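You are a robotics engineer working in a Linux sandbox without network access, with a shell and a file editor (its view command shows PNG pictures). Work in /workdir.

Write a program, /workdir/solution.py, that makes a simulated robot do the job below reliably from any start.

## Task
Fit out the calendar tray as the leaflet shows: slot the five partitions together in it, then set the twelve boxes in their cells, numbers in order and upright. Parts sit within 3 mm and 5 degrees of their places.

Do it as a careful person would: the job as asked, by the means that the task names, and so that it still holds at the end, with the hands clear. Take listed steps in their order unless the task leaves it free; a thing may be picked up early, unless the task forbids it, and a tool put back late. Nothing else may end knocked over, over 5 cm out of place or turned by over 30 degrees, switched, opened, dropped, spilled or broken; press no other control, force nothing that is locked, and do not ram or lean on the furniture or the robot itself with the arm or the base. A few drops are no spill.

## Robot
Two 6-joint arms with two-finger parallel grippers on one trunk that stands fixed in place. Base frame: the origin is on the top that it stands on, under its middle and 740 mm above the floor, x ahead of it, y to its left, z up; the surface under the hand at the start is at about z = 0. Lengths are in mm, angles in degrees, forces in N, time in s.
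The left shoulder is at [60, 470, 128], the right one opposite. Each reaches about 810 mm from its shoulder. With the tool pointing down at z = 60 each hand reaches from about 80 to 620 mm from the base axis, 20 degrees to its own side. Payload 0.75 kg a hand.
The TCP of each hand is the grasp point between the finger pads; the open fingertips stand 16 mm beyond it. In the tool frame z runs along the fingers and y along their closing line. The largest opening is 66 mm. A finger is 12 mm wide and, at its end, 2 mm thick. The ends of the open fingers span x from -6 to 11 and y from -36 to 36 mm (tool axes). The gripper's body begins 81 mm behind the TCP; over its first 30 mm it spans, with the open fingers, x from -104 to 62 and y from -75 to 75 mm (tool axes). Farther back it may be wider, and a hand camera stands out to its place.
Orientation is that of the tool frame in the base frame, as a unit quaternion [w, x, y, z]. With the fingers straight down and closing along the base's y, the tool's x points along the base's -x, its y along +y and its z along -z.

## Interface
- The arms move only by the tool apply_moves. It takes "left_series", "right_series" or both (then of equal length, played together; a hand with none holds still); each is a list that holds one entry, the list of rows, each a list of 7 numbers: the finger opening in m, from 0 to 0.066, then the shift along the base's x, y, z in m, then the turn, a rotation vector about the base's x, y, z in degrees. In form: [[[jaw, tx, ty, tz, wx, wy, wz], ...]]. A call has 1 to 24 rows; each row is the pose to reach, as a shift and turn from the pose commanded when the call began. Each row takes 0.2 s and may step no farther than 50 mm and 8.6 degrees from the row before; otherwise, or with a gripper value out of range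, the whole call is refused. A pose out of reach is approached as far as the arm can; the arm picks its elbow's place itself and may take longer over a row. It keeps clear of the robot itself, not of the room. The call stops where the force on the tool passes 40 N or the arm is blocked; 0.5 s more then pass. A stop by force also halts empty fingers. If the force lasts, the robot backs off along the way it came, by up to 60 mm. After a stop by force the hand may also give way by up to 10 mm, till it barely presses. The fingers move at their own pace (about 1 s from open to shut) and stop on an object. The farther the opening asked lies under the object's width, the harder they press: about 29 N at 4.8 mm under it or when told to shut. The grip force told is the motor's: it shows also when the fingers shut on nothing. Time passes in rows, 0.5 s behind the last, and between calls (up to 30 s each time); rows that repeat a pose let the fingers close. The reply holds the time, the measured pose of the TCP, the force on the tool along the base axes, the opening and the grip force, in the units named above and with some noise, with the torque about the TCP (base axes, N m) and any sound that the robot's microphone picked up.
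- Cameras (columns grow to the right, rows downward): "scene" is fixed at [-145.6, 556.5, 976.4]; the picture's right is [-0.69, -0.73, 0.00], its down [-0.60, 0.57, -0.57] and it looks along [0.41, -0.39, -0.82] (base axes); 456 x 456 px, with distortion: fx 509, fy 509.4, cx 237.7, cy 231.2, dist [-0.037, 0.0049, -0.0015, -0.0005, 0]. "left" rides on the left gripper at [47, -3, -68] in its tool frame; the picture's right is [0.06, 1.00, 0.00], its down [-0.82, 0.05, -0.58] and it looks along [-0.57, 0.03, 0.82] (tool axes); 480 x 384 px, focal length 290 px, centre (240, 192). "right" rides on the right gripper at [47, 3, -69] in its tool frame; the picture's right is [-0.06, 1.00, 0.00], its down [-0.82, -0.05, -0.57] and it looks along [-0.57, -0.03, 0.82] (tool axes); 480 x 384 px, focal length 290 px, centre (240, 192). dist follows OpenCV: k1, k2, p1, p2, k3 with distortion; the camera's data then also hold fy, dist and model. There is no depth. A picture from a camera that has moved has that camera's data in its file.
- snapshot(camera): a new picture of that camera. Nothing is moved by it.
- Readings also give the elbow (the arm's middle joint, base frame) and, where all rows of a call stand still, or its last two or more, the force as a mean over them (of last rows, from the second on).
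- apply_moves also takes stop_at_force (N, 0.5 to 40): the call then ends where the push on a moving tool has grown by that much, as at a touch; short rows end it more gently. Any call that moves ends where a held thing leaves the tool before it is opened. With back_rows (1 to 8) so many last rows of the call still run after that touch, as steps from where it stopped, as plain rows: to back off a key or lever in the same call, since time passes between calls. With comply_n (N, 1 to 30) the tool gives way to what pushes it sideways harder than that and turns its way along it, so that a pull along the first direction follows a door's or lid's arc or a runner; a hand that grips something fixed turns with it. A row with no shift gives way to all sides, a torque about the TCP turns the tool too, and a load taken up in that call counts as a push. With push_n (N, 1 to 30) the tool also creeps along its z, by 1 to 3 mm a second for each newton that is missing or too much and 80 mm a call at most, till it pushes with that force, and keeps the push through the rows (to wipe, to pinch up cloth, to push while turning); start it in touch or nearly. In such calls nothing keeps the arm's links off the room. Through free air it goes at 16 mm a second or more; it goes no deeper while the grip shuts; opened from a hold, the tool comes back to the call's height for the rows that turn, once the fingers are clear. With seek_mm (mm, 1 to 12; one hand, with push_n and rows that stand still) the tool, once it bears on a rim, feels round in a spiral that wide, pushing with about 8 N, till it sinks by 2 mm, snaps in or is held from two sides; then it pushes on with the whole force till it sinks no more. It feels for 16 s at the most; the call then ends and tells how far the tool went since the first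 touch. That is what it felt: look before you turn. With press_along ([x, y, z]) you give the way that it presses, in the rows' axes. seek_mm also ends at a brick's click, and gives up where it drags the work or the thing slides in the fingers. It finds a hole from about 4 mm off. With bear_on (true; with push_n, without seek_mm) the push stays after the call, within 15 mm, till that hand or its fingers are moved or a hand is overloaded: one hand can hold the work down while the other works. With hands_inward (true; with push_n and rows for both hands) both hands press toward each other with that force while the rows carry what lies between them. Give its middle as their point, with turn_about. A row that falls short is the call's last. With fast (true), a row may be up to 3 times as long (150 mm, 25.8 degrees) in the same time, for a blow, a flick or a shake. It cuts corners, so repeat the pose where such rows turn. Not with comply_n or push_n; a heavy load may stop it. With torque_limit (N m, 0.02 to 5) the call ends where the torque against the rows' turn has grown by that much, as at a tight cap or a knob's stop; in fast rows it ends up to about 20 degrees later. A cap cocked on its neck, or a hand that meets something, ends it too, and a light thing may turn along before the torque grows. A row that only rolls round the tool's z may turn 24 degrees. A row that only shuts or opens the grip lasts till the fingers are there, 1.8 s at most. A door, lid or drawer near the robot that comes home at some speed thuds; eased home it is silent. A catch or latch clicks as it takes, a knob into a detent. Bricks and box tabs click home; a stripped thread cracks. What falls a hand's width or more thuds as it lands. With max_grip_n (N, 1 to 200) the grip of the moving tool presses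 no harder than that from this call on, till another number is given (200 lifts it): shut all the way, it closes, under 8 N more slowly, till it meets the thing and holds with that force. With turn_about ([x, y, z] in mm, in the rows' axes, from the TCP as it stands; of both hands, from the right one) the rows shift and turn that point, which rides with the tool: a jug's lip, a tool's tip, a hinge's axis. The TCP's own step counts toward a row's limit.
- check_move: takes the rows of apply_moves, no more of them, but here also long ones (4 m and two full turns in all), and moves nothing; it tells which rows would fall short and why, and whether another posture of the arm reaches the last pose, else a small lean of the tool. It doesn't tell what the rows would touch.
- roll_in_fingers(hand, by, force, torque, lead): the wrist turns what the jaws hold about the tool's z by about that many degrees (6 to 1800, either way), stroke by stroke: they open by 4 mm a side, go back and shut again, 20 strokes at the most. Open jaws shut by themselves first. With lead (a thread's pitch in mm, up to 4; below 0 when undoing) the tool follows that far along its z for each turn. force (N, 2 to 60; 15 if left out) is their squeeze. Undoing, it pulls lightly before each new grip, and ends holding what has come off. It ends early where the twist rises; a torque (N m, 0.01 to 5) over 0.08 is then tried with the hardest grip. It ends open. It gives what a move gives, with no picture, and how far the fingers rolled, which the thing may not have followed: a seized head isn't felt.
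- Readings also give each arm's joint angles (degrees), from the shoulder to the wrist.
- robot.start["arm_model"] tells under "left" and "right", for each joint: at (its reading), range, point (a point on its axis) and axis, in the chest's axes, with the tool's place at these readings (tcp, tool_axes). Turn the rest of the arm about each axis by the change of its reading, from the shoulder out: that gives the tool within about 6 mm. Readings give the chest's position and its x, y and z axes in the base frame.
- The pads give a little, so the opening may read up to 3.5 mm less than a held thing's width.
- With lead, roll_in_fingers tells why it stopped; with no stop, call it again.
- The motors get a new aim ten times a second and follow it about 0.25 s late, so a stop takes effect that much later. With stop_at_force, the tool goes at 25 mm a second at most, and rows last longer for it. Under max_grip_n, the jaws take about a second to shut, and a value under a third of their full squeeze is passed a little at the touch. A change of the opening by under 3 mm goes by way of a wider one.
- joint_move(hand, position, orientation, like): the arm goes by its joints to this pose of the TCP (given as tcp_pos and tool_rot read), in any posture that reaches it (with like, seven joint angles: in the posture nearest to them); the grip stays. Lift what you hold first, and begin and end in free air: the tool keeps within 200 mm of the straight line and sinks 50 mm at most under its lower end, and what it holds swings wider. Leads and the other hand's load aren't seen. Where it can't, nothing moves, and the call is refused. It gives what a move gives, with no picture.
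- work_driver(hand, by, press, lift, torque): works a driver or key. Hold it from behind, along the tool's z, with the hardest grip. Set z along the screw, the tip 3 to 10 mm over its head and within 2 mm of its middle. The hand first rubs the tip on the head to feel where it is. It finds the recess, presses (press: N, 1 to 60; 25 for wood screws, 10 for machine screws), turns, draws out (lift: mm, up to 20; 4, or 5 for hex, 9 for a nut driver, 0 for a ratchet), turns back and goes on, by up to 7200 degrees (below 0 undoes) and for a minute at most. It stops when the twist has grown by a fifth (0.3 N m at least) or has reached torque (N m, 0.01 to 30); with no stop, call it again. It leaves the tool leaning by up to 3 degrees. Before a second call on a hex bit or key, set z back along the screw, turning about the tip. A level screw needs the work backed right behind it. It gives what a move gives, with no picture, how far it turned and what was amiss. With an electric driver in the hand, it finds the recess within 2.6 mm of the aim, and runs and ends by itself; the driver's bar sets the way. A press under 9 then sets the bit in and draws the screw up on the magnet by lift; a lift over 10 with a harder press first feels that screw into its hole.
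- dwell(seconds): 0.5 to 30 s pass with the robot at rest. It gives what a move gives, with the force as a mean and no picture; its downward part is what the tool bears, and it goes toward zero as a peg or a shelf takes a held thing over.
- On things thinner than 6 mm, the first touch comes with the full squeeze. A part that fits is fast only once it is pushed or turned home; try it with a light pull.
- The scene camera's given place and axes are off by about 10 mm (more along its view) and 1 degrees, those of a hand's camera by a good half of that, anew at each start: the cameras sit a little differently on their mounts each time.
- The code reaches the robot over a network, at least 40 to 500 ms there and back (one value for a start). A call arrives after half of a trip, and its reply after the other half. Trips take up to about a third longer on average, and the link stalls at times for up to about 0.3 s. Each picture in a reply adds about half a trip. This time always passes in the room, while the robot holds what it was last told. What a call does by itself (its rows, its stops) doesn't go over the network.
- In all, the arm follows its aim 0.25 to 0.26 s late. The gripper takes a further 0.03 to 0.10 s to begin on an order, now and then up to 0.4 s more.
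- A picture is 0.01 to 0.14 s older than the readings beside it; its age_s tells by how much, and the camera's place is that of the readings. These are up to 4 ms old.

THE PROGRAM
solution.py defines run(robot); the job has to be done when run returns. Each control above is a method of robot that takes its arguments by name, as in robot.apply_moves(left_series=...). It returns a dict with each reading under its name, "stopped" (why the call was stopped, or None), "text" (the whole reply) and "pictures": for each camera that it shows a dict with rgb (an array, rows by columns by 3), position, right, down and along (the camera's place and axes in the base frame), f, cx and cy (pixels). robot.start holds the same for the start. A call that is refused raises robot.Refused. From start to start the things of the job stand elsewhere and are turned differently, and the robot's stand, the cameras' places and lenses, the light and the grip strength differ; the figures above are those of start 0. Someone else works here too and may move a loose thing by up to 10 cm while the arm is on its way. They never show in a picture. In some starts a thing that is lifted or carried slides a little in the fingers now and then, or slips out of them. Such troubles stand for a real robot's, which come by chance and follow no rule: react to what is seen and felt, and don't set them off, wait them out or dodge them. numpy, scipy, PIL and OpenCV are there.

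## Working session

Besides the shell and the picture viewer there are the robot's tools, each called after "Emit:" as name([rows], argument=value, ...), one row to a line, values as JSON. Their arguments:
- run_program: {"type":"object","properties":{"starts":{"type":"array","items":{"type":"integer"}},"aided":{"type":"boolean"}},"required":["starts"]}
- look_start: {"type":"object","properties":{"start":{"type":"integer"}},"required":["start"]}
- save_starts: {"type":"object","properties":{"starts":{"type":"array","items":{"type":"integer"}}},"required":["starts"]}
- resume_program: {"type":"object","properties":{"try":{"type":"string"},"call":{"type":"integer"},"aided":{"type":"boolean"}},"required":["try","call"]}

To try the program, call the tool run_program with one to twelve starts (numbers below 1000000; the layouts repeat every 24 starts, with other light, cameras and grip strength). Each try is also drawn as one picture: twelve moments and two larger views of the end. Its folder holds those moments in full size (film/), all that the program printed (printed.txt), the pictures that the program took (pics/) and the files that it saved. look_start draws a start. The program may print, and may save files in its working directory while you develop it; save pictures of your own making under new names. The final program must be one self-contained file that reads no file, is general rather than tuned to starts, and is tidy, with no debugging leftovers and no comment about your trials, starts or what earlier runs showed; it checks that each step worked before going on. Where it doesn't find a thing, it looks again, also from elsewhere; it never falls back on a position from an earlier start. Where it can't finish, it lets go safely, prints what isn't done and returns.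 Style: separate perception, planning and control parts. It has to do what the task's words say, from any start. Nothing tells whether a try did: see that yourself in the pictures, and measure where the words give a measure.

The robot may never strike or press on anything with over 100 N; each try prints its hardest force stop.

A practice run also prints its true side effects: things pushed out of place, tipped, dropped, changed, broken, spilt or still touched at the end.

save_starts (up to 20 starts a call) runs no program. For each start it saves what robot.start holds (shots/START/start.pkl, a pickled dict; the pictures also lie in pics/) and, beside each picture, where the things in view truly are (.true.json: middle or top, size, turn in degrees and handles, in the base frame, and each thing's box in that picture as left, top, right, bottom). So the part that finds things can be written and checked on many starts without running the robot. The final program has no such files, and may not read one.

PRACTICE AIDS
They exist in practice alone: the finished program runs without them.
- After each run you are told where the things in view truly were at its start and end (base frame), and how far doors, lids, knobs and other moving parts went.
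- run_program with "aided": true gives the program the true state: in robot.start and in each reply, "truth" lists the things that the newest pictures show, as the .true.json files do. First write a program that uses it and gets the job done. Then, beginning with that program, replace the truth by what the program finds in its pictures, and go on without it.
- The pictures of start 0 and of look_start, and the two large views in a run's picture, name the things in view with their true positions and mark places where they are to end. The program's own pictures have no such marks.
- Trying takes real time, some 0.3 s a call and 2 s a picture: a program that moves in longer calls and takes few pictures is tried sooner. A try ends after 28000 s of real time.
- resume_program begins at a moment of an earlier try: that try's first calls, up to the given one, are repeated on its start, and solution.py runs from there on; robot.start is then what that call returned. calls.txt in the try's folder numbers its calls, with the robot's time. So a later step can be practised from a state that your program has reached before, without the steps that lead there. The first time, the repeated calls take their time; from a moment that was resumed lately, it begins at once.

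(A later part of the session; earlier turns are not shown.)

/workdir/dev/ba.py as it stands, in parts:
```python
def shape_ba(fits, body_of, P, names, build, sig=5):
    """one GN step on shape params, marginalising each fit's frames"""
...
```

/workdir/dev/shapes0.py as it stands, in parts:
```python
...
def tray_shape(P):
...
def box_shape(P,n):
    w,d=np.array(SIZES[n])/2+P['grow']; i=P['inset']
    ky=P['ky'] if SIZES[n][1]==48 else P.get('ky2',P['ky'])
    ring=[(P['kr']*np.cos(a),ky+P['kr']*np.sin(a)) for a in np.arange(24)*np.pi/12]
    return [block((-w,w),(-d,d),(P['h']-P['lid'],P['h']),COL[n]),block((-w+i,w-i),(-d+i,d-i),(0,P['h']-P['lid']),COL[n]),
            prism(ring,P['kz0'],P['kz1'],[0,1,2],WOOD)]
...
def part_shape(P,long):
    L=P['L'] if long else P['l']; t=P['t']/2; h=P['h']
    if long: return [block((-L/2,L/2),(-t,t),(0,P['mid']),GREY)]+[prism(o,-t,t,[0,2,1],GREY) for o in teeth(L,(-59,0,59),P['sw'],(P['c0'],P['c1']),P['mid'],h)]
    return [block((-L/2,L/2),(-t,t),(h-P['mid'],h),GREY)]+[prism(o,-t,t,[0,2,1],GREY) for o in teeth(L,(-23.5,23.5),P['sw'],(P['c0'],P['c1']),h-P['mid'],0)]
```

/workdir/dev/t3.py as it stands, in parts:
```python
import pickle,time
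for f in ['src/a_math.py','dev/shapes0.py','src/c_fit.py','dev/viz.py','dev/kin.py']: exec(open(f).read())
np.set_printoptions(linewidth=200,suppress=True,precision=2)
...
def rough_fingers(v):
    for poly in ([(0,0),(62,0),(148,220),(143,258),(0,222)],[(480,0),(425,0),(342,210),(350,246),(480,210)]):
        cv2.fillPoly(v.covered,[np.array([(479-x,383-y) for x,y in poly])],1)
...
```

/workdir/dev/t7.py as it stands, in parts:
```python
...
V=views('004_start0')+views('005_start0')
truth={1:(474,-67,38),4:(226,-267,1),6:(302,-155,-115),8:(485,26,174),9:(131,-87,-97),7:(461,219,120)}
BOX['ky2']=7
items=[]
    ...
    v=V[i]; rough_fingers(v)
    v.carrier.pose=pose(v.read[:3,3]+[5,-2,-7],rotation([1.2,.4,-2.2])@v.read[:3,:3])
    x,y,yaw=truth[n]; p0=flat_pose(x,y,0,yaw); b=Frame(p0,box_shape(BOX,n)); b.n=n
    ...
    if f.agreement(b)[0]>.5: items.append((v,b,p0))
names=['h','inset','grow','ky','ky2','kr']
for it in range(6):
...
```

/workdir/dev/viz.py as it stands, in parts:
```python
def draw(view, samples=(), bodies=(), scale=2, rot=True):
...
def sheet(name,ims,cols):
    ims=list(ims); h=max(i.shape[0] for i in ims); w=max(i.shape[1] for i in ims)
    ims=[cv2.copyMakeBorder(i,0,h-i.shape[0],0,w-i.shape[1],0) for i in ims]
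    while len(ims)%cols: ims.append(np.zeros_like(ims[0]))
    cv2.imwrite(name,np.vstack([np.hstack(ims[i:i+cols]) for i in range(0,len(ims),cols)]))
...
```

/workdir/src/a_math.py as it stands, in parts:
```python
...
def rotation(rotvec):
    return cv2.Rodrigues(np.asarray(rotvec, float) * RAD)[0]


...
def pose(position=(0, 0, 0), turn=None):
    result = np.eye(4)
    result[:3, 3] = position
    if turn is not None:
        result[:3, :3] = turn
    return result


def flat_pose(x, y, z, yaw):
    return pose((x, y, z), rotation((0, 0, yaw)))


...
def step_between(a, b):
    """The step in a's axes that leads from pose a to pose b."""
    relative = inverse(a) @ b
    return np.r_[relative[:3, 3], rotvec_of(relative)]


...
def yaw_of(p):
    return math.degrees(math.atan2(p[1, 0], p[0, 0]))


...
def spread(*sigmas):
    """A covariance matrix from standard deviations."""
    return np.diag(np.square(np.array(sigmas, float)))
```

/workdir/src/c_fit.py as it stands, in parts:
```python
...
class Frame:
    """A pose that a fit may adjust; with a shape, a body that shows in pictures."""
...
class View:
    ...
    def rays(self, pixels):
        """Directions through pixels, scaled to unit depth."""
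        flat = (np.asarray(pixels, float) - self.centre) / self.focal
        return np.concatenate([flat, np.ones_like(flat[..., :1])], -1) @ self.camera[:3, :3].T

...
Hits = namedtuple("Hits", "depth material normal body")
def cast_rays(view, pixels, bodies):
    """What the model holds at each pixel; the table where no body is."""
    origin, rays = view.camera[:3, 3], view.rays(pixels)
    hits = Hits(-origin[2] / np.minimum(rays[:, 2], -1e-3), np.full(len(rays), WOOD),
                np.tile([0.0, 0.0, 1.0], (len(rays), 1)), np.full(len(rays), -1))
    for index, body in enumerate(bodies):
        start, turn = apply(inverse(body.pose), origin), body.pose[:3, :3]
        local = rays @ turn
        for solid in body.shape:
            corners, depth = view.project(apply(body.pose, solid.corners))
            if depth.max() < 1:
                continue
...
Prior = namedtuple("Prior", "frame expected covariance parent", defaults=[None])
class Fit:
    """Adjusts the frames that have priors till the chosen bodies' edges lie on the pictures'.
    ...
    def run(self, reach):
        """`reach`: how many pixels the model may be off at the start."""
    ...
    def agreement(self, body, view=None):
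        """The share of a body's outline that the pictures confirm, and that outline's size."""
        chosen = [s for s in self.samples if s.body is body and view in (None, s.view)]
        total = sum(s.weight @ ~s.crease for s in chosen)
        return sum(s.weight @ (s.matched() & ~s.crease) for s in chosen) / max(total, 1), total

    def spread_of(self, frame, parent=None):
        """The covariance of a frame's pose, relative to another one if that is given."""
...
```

View /workdir/view/a.png

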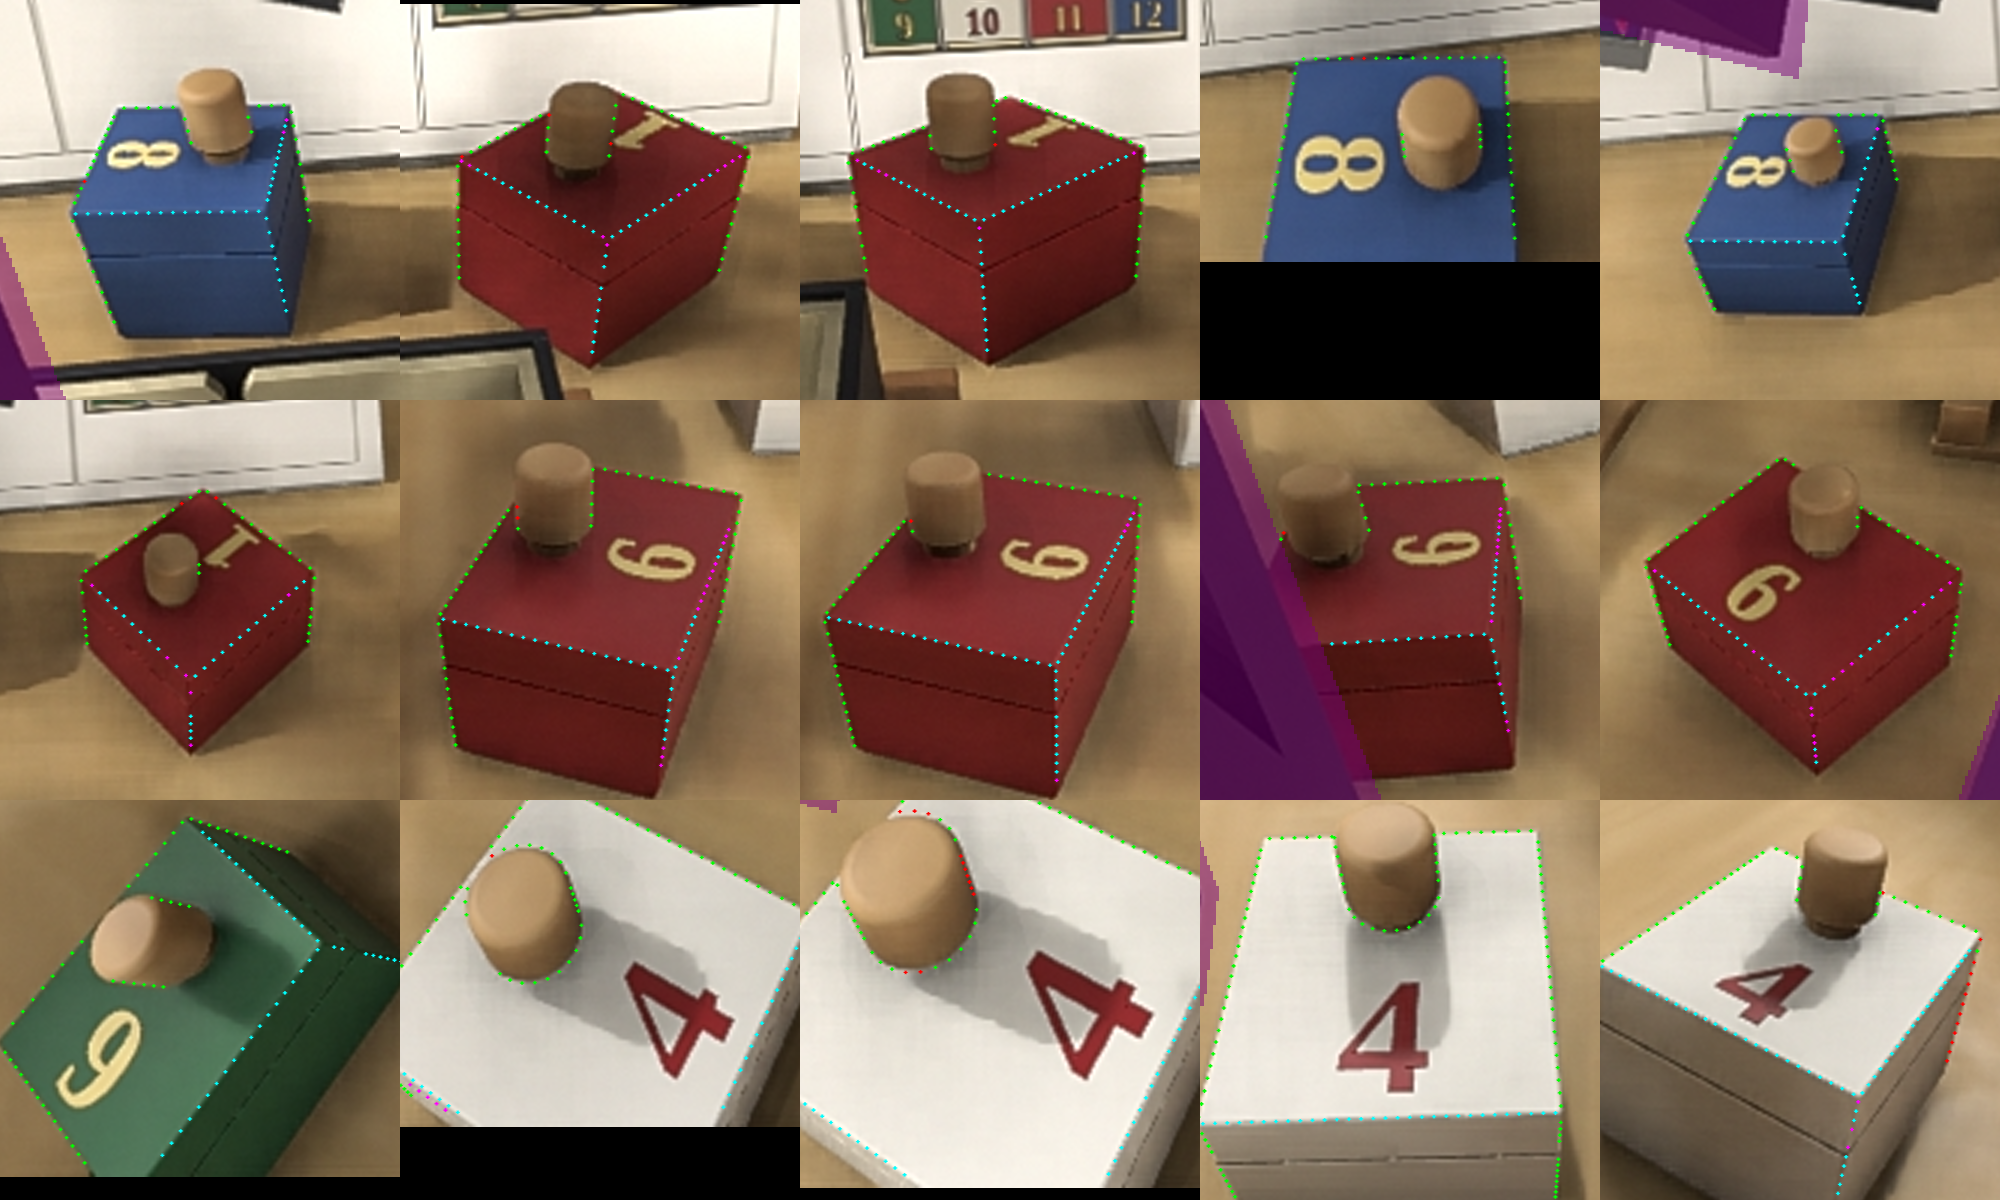

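```bash
cd /workdir; python3 - <<'E'
s=open('src/c_fit.py').read()
s=s.replace("hits = Hits(-origin[2] / np.minimum(rays[:, 2], -1e-3), np.full(len(rays), WOOD),","hits = Hits(np.full(len(rays), 1e6), np.full(len(rays), WOOD),")
open('src/c_fit.py','w').write(s)
s=open('dev/t7.py').read()
s=s.replace("BOX['ky2']=7","BOX.update(ky=9,ky2=9,inset=0,kr=6.7)").replace("[5,-2,-7]","[5,-2,-3]").replace("names=['h','inset','grow','ky','ky2','kr']","names=['h','ky','kr','kz0','kz1']")
s=s[:s.index('ims=[]')]+'''
tray=Frame(flat_pose(340,64,4,-90),tray_shape(TRAY))
for i,ns in [(8,(8,1)),(9,(8,1)),(22,(8,1)),(24,(6,)),(26,(6,)),(20,(8,7)),(29,(8,1))]:
    v=V[i]; rough_fingers(v); v.carrier.pose=pose(v.read[:3,3]+[13,-2,-3],rotation([1.2,.4,-2.2])@v.read[:3,:3]); 
    f=Fit([(v,tray,[tray])],[Prior(v.carrier,v.carrier.pose,spread(4,4,4,1,1,1))]).run(30)
    for n in ns:
        x,y,yaw=truth[n]; p0=flat_pose(x+12,y,0,yaw); b=Frame(p0,box_shape(BOX,n))
        Fit([(v,b,[b,tray])],[Prior(b,p0,spread(8,8,3,.1,.1,3))]).run(30)
        g=Fit([(v,b,[b,tray]),(v,tray,[b,tray])],[Prior(b,p0,spread(8,8,8,.01,.01,3)),Prior(v.carrier,v.carrier.pose,spread(4,4,4,1,1,1))]).run(4)
        print(i,n,np.round(f.agreement(tray),2),np.round(g.agreement(b),2),b.pose[:3,3],yaw_of(b.pose),np.sqrt(np.diag(g.spread_of(b)))[:3]/2)
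# partitions
pt={0:[(440,395,-102),(475,388,-102)],1:[(401,-223,-87),(437,-221,-87),(473,-219,-87)]}
items=[]
for i,k in [(12,1),(13,1),(14,1),(15,0),(16,0),(17,0),(40,1),(41,1)]:
    v=V[i]; 
    if k: rough_fingers(v); v.carrier.pose=pose(v.read[:3,3]+[3,-2,-3],rotation([1.2,.4,-2.2])@v.read[:3,:3])
    else:
        for poly in ([(0,0),(80,0),(150,210),(143,248),(0,205)],[(480,0),(440,0),(336,220),(343,256),(480,225)]): cv2.fillPoly(v.covered,[np.array([(479-x,383-y) for x,y in poly])],1)
    bs=[Frame(flat_pose(x,y,5,yaw),part_shape(PART,k==0)) for x,y,yaw in pt[k]]
    for b in bs: b.long=k==0; b.p0=b.pose.copy()
    f=Fit([(v,b,bs) for b in bs],[Prior(v.carrier,v.carrier.pose,spread(6,6,6,2,2,2))]).run(40)
    print(i,[np.round(f.agreement(b),2) for b in bs],step_between(v.read,v.carrier.pose)); items.append((v,bs))
for it in range(5):
    fits=[]
    for v,bs in items:
        for b in bs: b.shape=part_shape(PART,b.long)
        fits.append(Fit([(v,b,bs) for b in bs],[Prior(v.carrier,v.carrier.pose,spread(6,6,6,2,2,2))]+[Prior(b,b.p0,spread(.5,.7,.1,2,.05,.3)) for b in bs]).run(6))
    print(*shape_ba(fits,lambda b:b.long,PART,['t','sw','c0','c1','mid'],part_shape))
for v,bs in items: print([step_between(b.p0,b.pose) for b in bs])
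sheet('view/a.png',[draw(v,f.samples,scale=1.3) for (v,bs),f in zip(items,fits)][1:7],3)
'''
open('dev/t7.py','w').write(s)
s=open('dev/viz.py').read()
open('dev/viz.py','w').write(s)
E
python3 dev/t7.py | tail -45
```

```text
42 6 [ 0.98 43.4 ] [-0.2   6.97 -2.05 -0.95  0.08  0.57]
45 6 [  0.97 128.43] [ 3.19  7.97 -0.72  0.12  0.22  0.8 ]
44 6 [ 0.81 94.68] [ 1.    9.08  0.37 -0.55 -0.01  0.6 ]
10 8 [ 1.   25.26] [-7.29  6.09 -0.02 -0.67  2.11 -0.7 ]
10 1 [ 0.98 44.2 ] [ 0.35 -9.91 -2.59 -0.09 -0.93 -0.79]
11 7 [ 0.97 39.21] [-6.57 -7.25 -2.59 -0.57 -0.42 -0.34]
{'h': '33.34+-0.07', 'ky': '8.93+-0.06', 'kr': '6.90+-0.02', 'kz0': '37.06+-0.15', 'kz1': '48.22+-0.14'} [0.42 0.53 0.55 0.38 0.38 0.41 0.49 0.54 0.3  0.44 0.42 0.38 0.43 0.44 0.58 0.45 0.48 0.38 0.17 0.38 0.37]
{'h': '33.25+-0.07', 'ky': '8.91+-0.06', 'kr': '6.94+-0.03', 'kz0': '37.16+-0.14', 'kz1': '48.10+-0.13'} [0.16 0.35 0.27 0.35 0.2  0.36 0.26 0.21 0.22 0.27 0.22 0.24 0.27 0.28 0.33 0.31 0.22 0.42 0.12 0.29 0.33]
{'h': '33.24+-0.07', 'ky': '8.92+-0.06', 'kr': '6.94+-0.03', 'kz0': '37.17+-0.14', 'kz1': '48.08+-0.13'} [0.17 0.36 0.27 0.36 0.2  0.37 0.26 0.2  0.22 0.27 0.21 0.23 0.26 0.28 0.33 0.32 0.21 0.36 0.12 0.29 0.34]
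{'h': '33.24+-0.07', 'ky': '8.93+-0.06', 'kr': '6.94+-0.03', 'kz0': '37.17+-0.14', 'kz1': '48.07+-0.13'} [0.17 0.36 0.27 0.35 0.2  0.37 0.26 0.2  0.22 0.26 0.21 0.23 0.26 0.28 0.33 0.32 0.21 0.38 0.12 0.29 0.34]
{'h': '33.24+-0.07', 'ky': '8.93+-0.06', 'kr': '6.94+-0.03', 'kz0': '37.17+-0.14', 'kz1': '48.07+-0.13'} [0.17 0.35 0.27 0.35 0.2  0.37 0.26 0.2  0.22 0.26 0.21 0.23 0.26 0.28 0.33 0.32 0.21 0.36 0.12 0.29 0.34]
{'h': '33.24+-0.07', 'ky': '8.93+-0.06', 'kr': '6.94+-0.03', 'kz0': '37.17+-0.14', 'kz1': '48.07+-0.13'} [0.17 0.35 0.27 0.35 0.2  0.37 0.26 0.2  0.22 0.27 0.21 0.23 0.26 0.28 0.33 0.32 0.21 0.38 0.12 0.29 0.34]
8 8 [  0.99 355.46] [ 1.   33.36] [500.47  20.19   1.25] 173.6810390605073 [0.86 0.23 0.87]
8 1 [  0.99 355.46] [ 0.94 48.79] [489.73 -73.46   0.87] 37.658342843093045 [0.36 0.53 0.61]
9 8 [  0.96 400.32] [ 1.   18.84] [499.91  20.15   1.53] 173.82719126458224 [2.01 0.37 1.13]
9 1 [  0.96 400.32] [ 0.93 39.25] [488.7  -73.11   1.51] 37.766853673510504 [0.49 0.71 0.51]
22 8 [  0.99 251.59] [ 0.99 62.6 ] [500.11  19.87   1.25] 173.33494225370717 [0.32 0.14 0.27]
22 1 [  0.99 251.59] [ 0.97 66.22] [489.01 -73.26   1.54] 37.54063898280308 [0.19 0.24 0.23]
24 6 [  0.99 247.42] [ 1.   79.36] [ 317.3  -160.39    1.84] -114.61111017763366 [0.16 0.07 0.18]
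26 6 [  1.  202.6] [ 0.99 50.07] [ 316.99 -160.18    1.44] -114.64920240018637 [0.27 0.12 0.27]
20 8 [  0.95 394.94] [ 0.95 46.63] [500.86  20.4    0.77] 173.514624316812 [0.54 0.31 0.49]
20 7 [  0.95 394.94] [ 0.94 30.52] [475.31 212.06   1.69] 120.31226915900812 [0.5  1.09 0.6 ]
29 8 [  0.98 392.85] [ 1.   39.03] [500.95  20.69   0.73] 173.4458050134426 [0.41 0.33 0.45]
29 1 [  0.98 392.85] [ 1.   39.53] [489.74 -72.72   0.69] 37.710919000187474 [0.43 0.21 0.46]
12 [array([  0.87, 100.46]), array([  0.86, 107.83]), array([  0.7 , 100.24])] [ 0.65  3.63  2.13 -1.29  0.14  2.38]
13 [array([  0.89, 113.25]), array([ 0.84, 82.23]), array([ 0.96, 82.39])] [ 0.12  3.21  1.79 -1.21 -0.12  2.6 ]
14 [array([  0.78, 128.98]), array([  0.83, 130.99]), array([  0.83, 135.65])] [-2.53  2.53  2.92  0.47 -1.32  2.69]
15 [array([  0.84, 106.45]), array([  0.9, 126.2])] [-0.75 -1.    0.62 -1.36 -0.73  1.63]
16 [array([  0.94, 114.05]), array([  0.93, 143.88])] [-0.29  0.36 -0.13 -0.88 -0.6   2.16]
17 [array([  0.77, 130.4 ]), array([  0.85, 142.5 ])] [ 0.69  1.38  0.45 -0.04  0.61  2.24]
40 [array([ 0.86, 60.09]), array([ 1.  , 12.92]), array([ 0.64, 42.7 ])] [-0.51  4.18  0.28 -1.15 -0.43  2.73]
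41 [array([ 0.81, 66.49]), array([0.89, 9.41]), array([ 0.56, 43.65])] [-0.06  3.52  3.07 -0.64 -0.97  2.51]
{'t': '3.11+-0.02', 'sw': '3.90+-0.07', 'c0': '1.76+-0.13', 'c1': '3.15+-0.26', 'mid': '15.89+-0.10'} [0.32 0.32 0.41 0.46 0.36 0.33 0.6  0.58]
{'t': '3.14+-0.02', 'sw': '3.89+-0.07', 'c0': '1.70+-0.11', 'c1': '3.33+-0.28', 'mid': '15.86+-0.10'} [0.31 0.3  0.42 0.46 0.34 0.3  0.58 0.55]
{'t': '3.14+-0.02', 'sw': '3.92+-0.07', 'c0': '1.63+-0.11', 'c1': '3.33+-0.29', 'mid': '15.85+-0.10'} [0.31 0.3  0.42 0.45 0.35 0.3  0.55 0.56]
{'t': '3.14+-0.02', 'sw': '3.90+-0.07', 'c0': '1.63+-0.11', 'c1': '3.46+-0.30', 'mid': '15.85+-0.10'} [0.31 0.3  0.42 0.46 0.35 0.31 0.55 0.56]
{'t': '3.14+-0.02', 'sw': '3.92+-0.07', 'c0': '1.58+-0.12', 'c1': '3.47+-0.31', 'mid': '15.85+-0.11'} [0.31 0.3  0.41 0.46 0.35 0.31 0.54 0.56]
[array([ 0.01,  0.18,  0.  ,  0.68, -0.  ,  0.04]), array([ 0.  , -0.2 , -0.  , -0.02,  0.  , -0.02]), array([-0.01,  0.02, -0.  ,  0.87,  0.  , -0.02])]
[array([-0.12,  0.07,  0.  ,  0.69, -0.  ,  0.07]), array([-0.  , -0.05,  0.  ,  0.31, -0.  , -0.02]), array([ 0.12, -0.02, -0.  ,  0.37,  0.  ,  0.01])]
[array([-0.11, -0.35,  0.  , -0.36,  0.  ,  0.02]), array([ 0.06,  0.13, -0.  ,  0.58,  0.  ,  0.03]), array([ 0.06,  0.21, -0.  ,  0.55, -0.  , -0.  ])]
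[array([-0.14, -0.1 ,  0.  ,  0.25, -0.  ,  0.09]), array([ 0.14,  0.1 , -0.  , -0.05,  0.  , -0.06])]
[array([-0.18, -0.19,  0.  ,  0.62,  0.  ,  0.07]), array([ 0.18,  0.19, -0.  ,  0.38, -0.  , -0.03])]
[array([-0.14, -0.13, -0.  , -0.16, -0.  , -0.01]), array([ 0.14,  0.13,  0.  , -0.14,  0.  ,  0.04])]
[array([-0.14,  0.08,  0.  ,  1.23, -0.  , -0.  ]), array([0.13, 0.01, 0.  , 0.18, 0.  , 0.06]), array([ 0.01, -0.09, -0.01,  0.46,  0.  , -0.03])]
[array([ 0.1 ,  0.28,  0.01,  1.39,  0.  , -0.12]), array([-0.1 , -0.14, -0.  ,  0.24, -0.  ,  0.03]), array([ 0.  , -0.14, -0.  ,  0.45, -0.  ,  0.07])]
```

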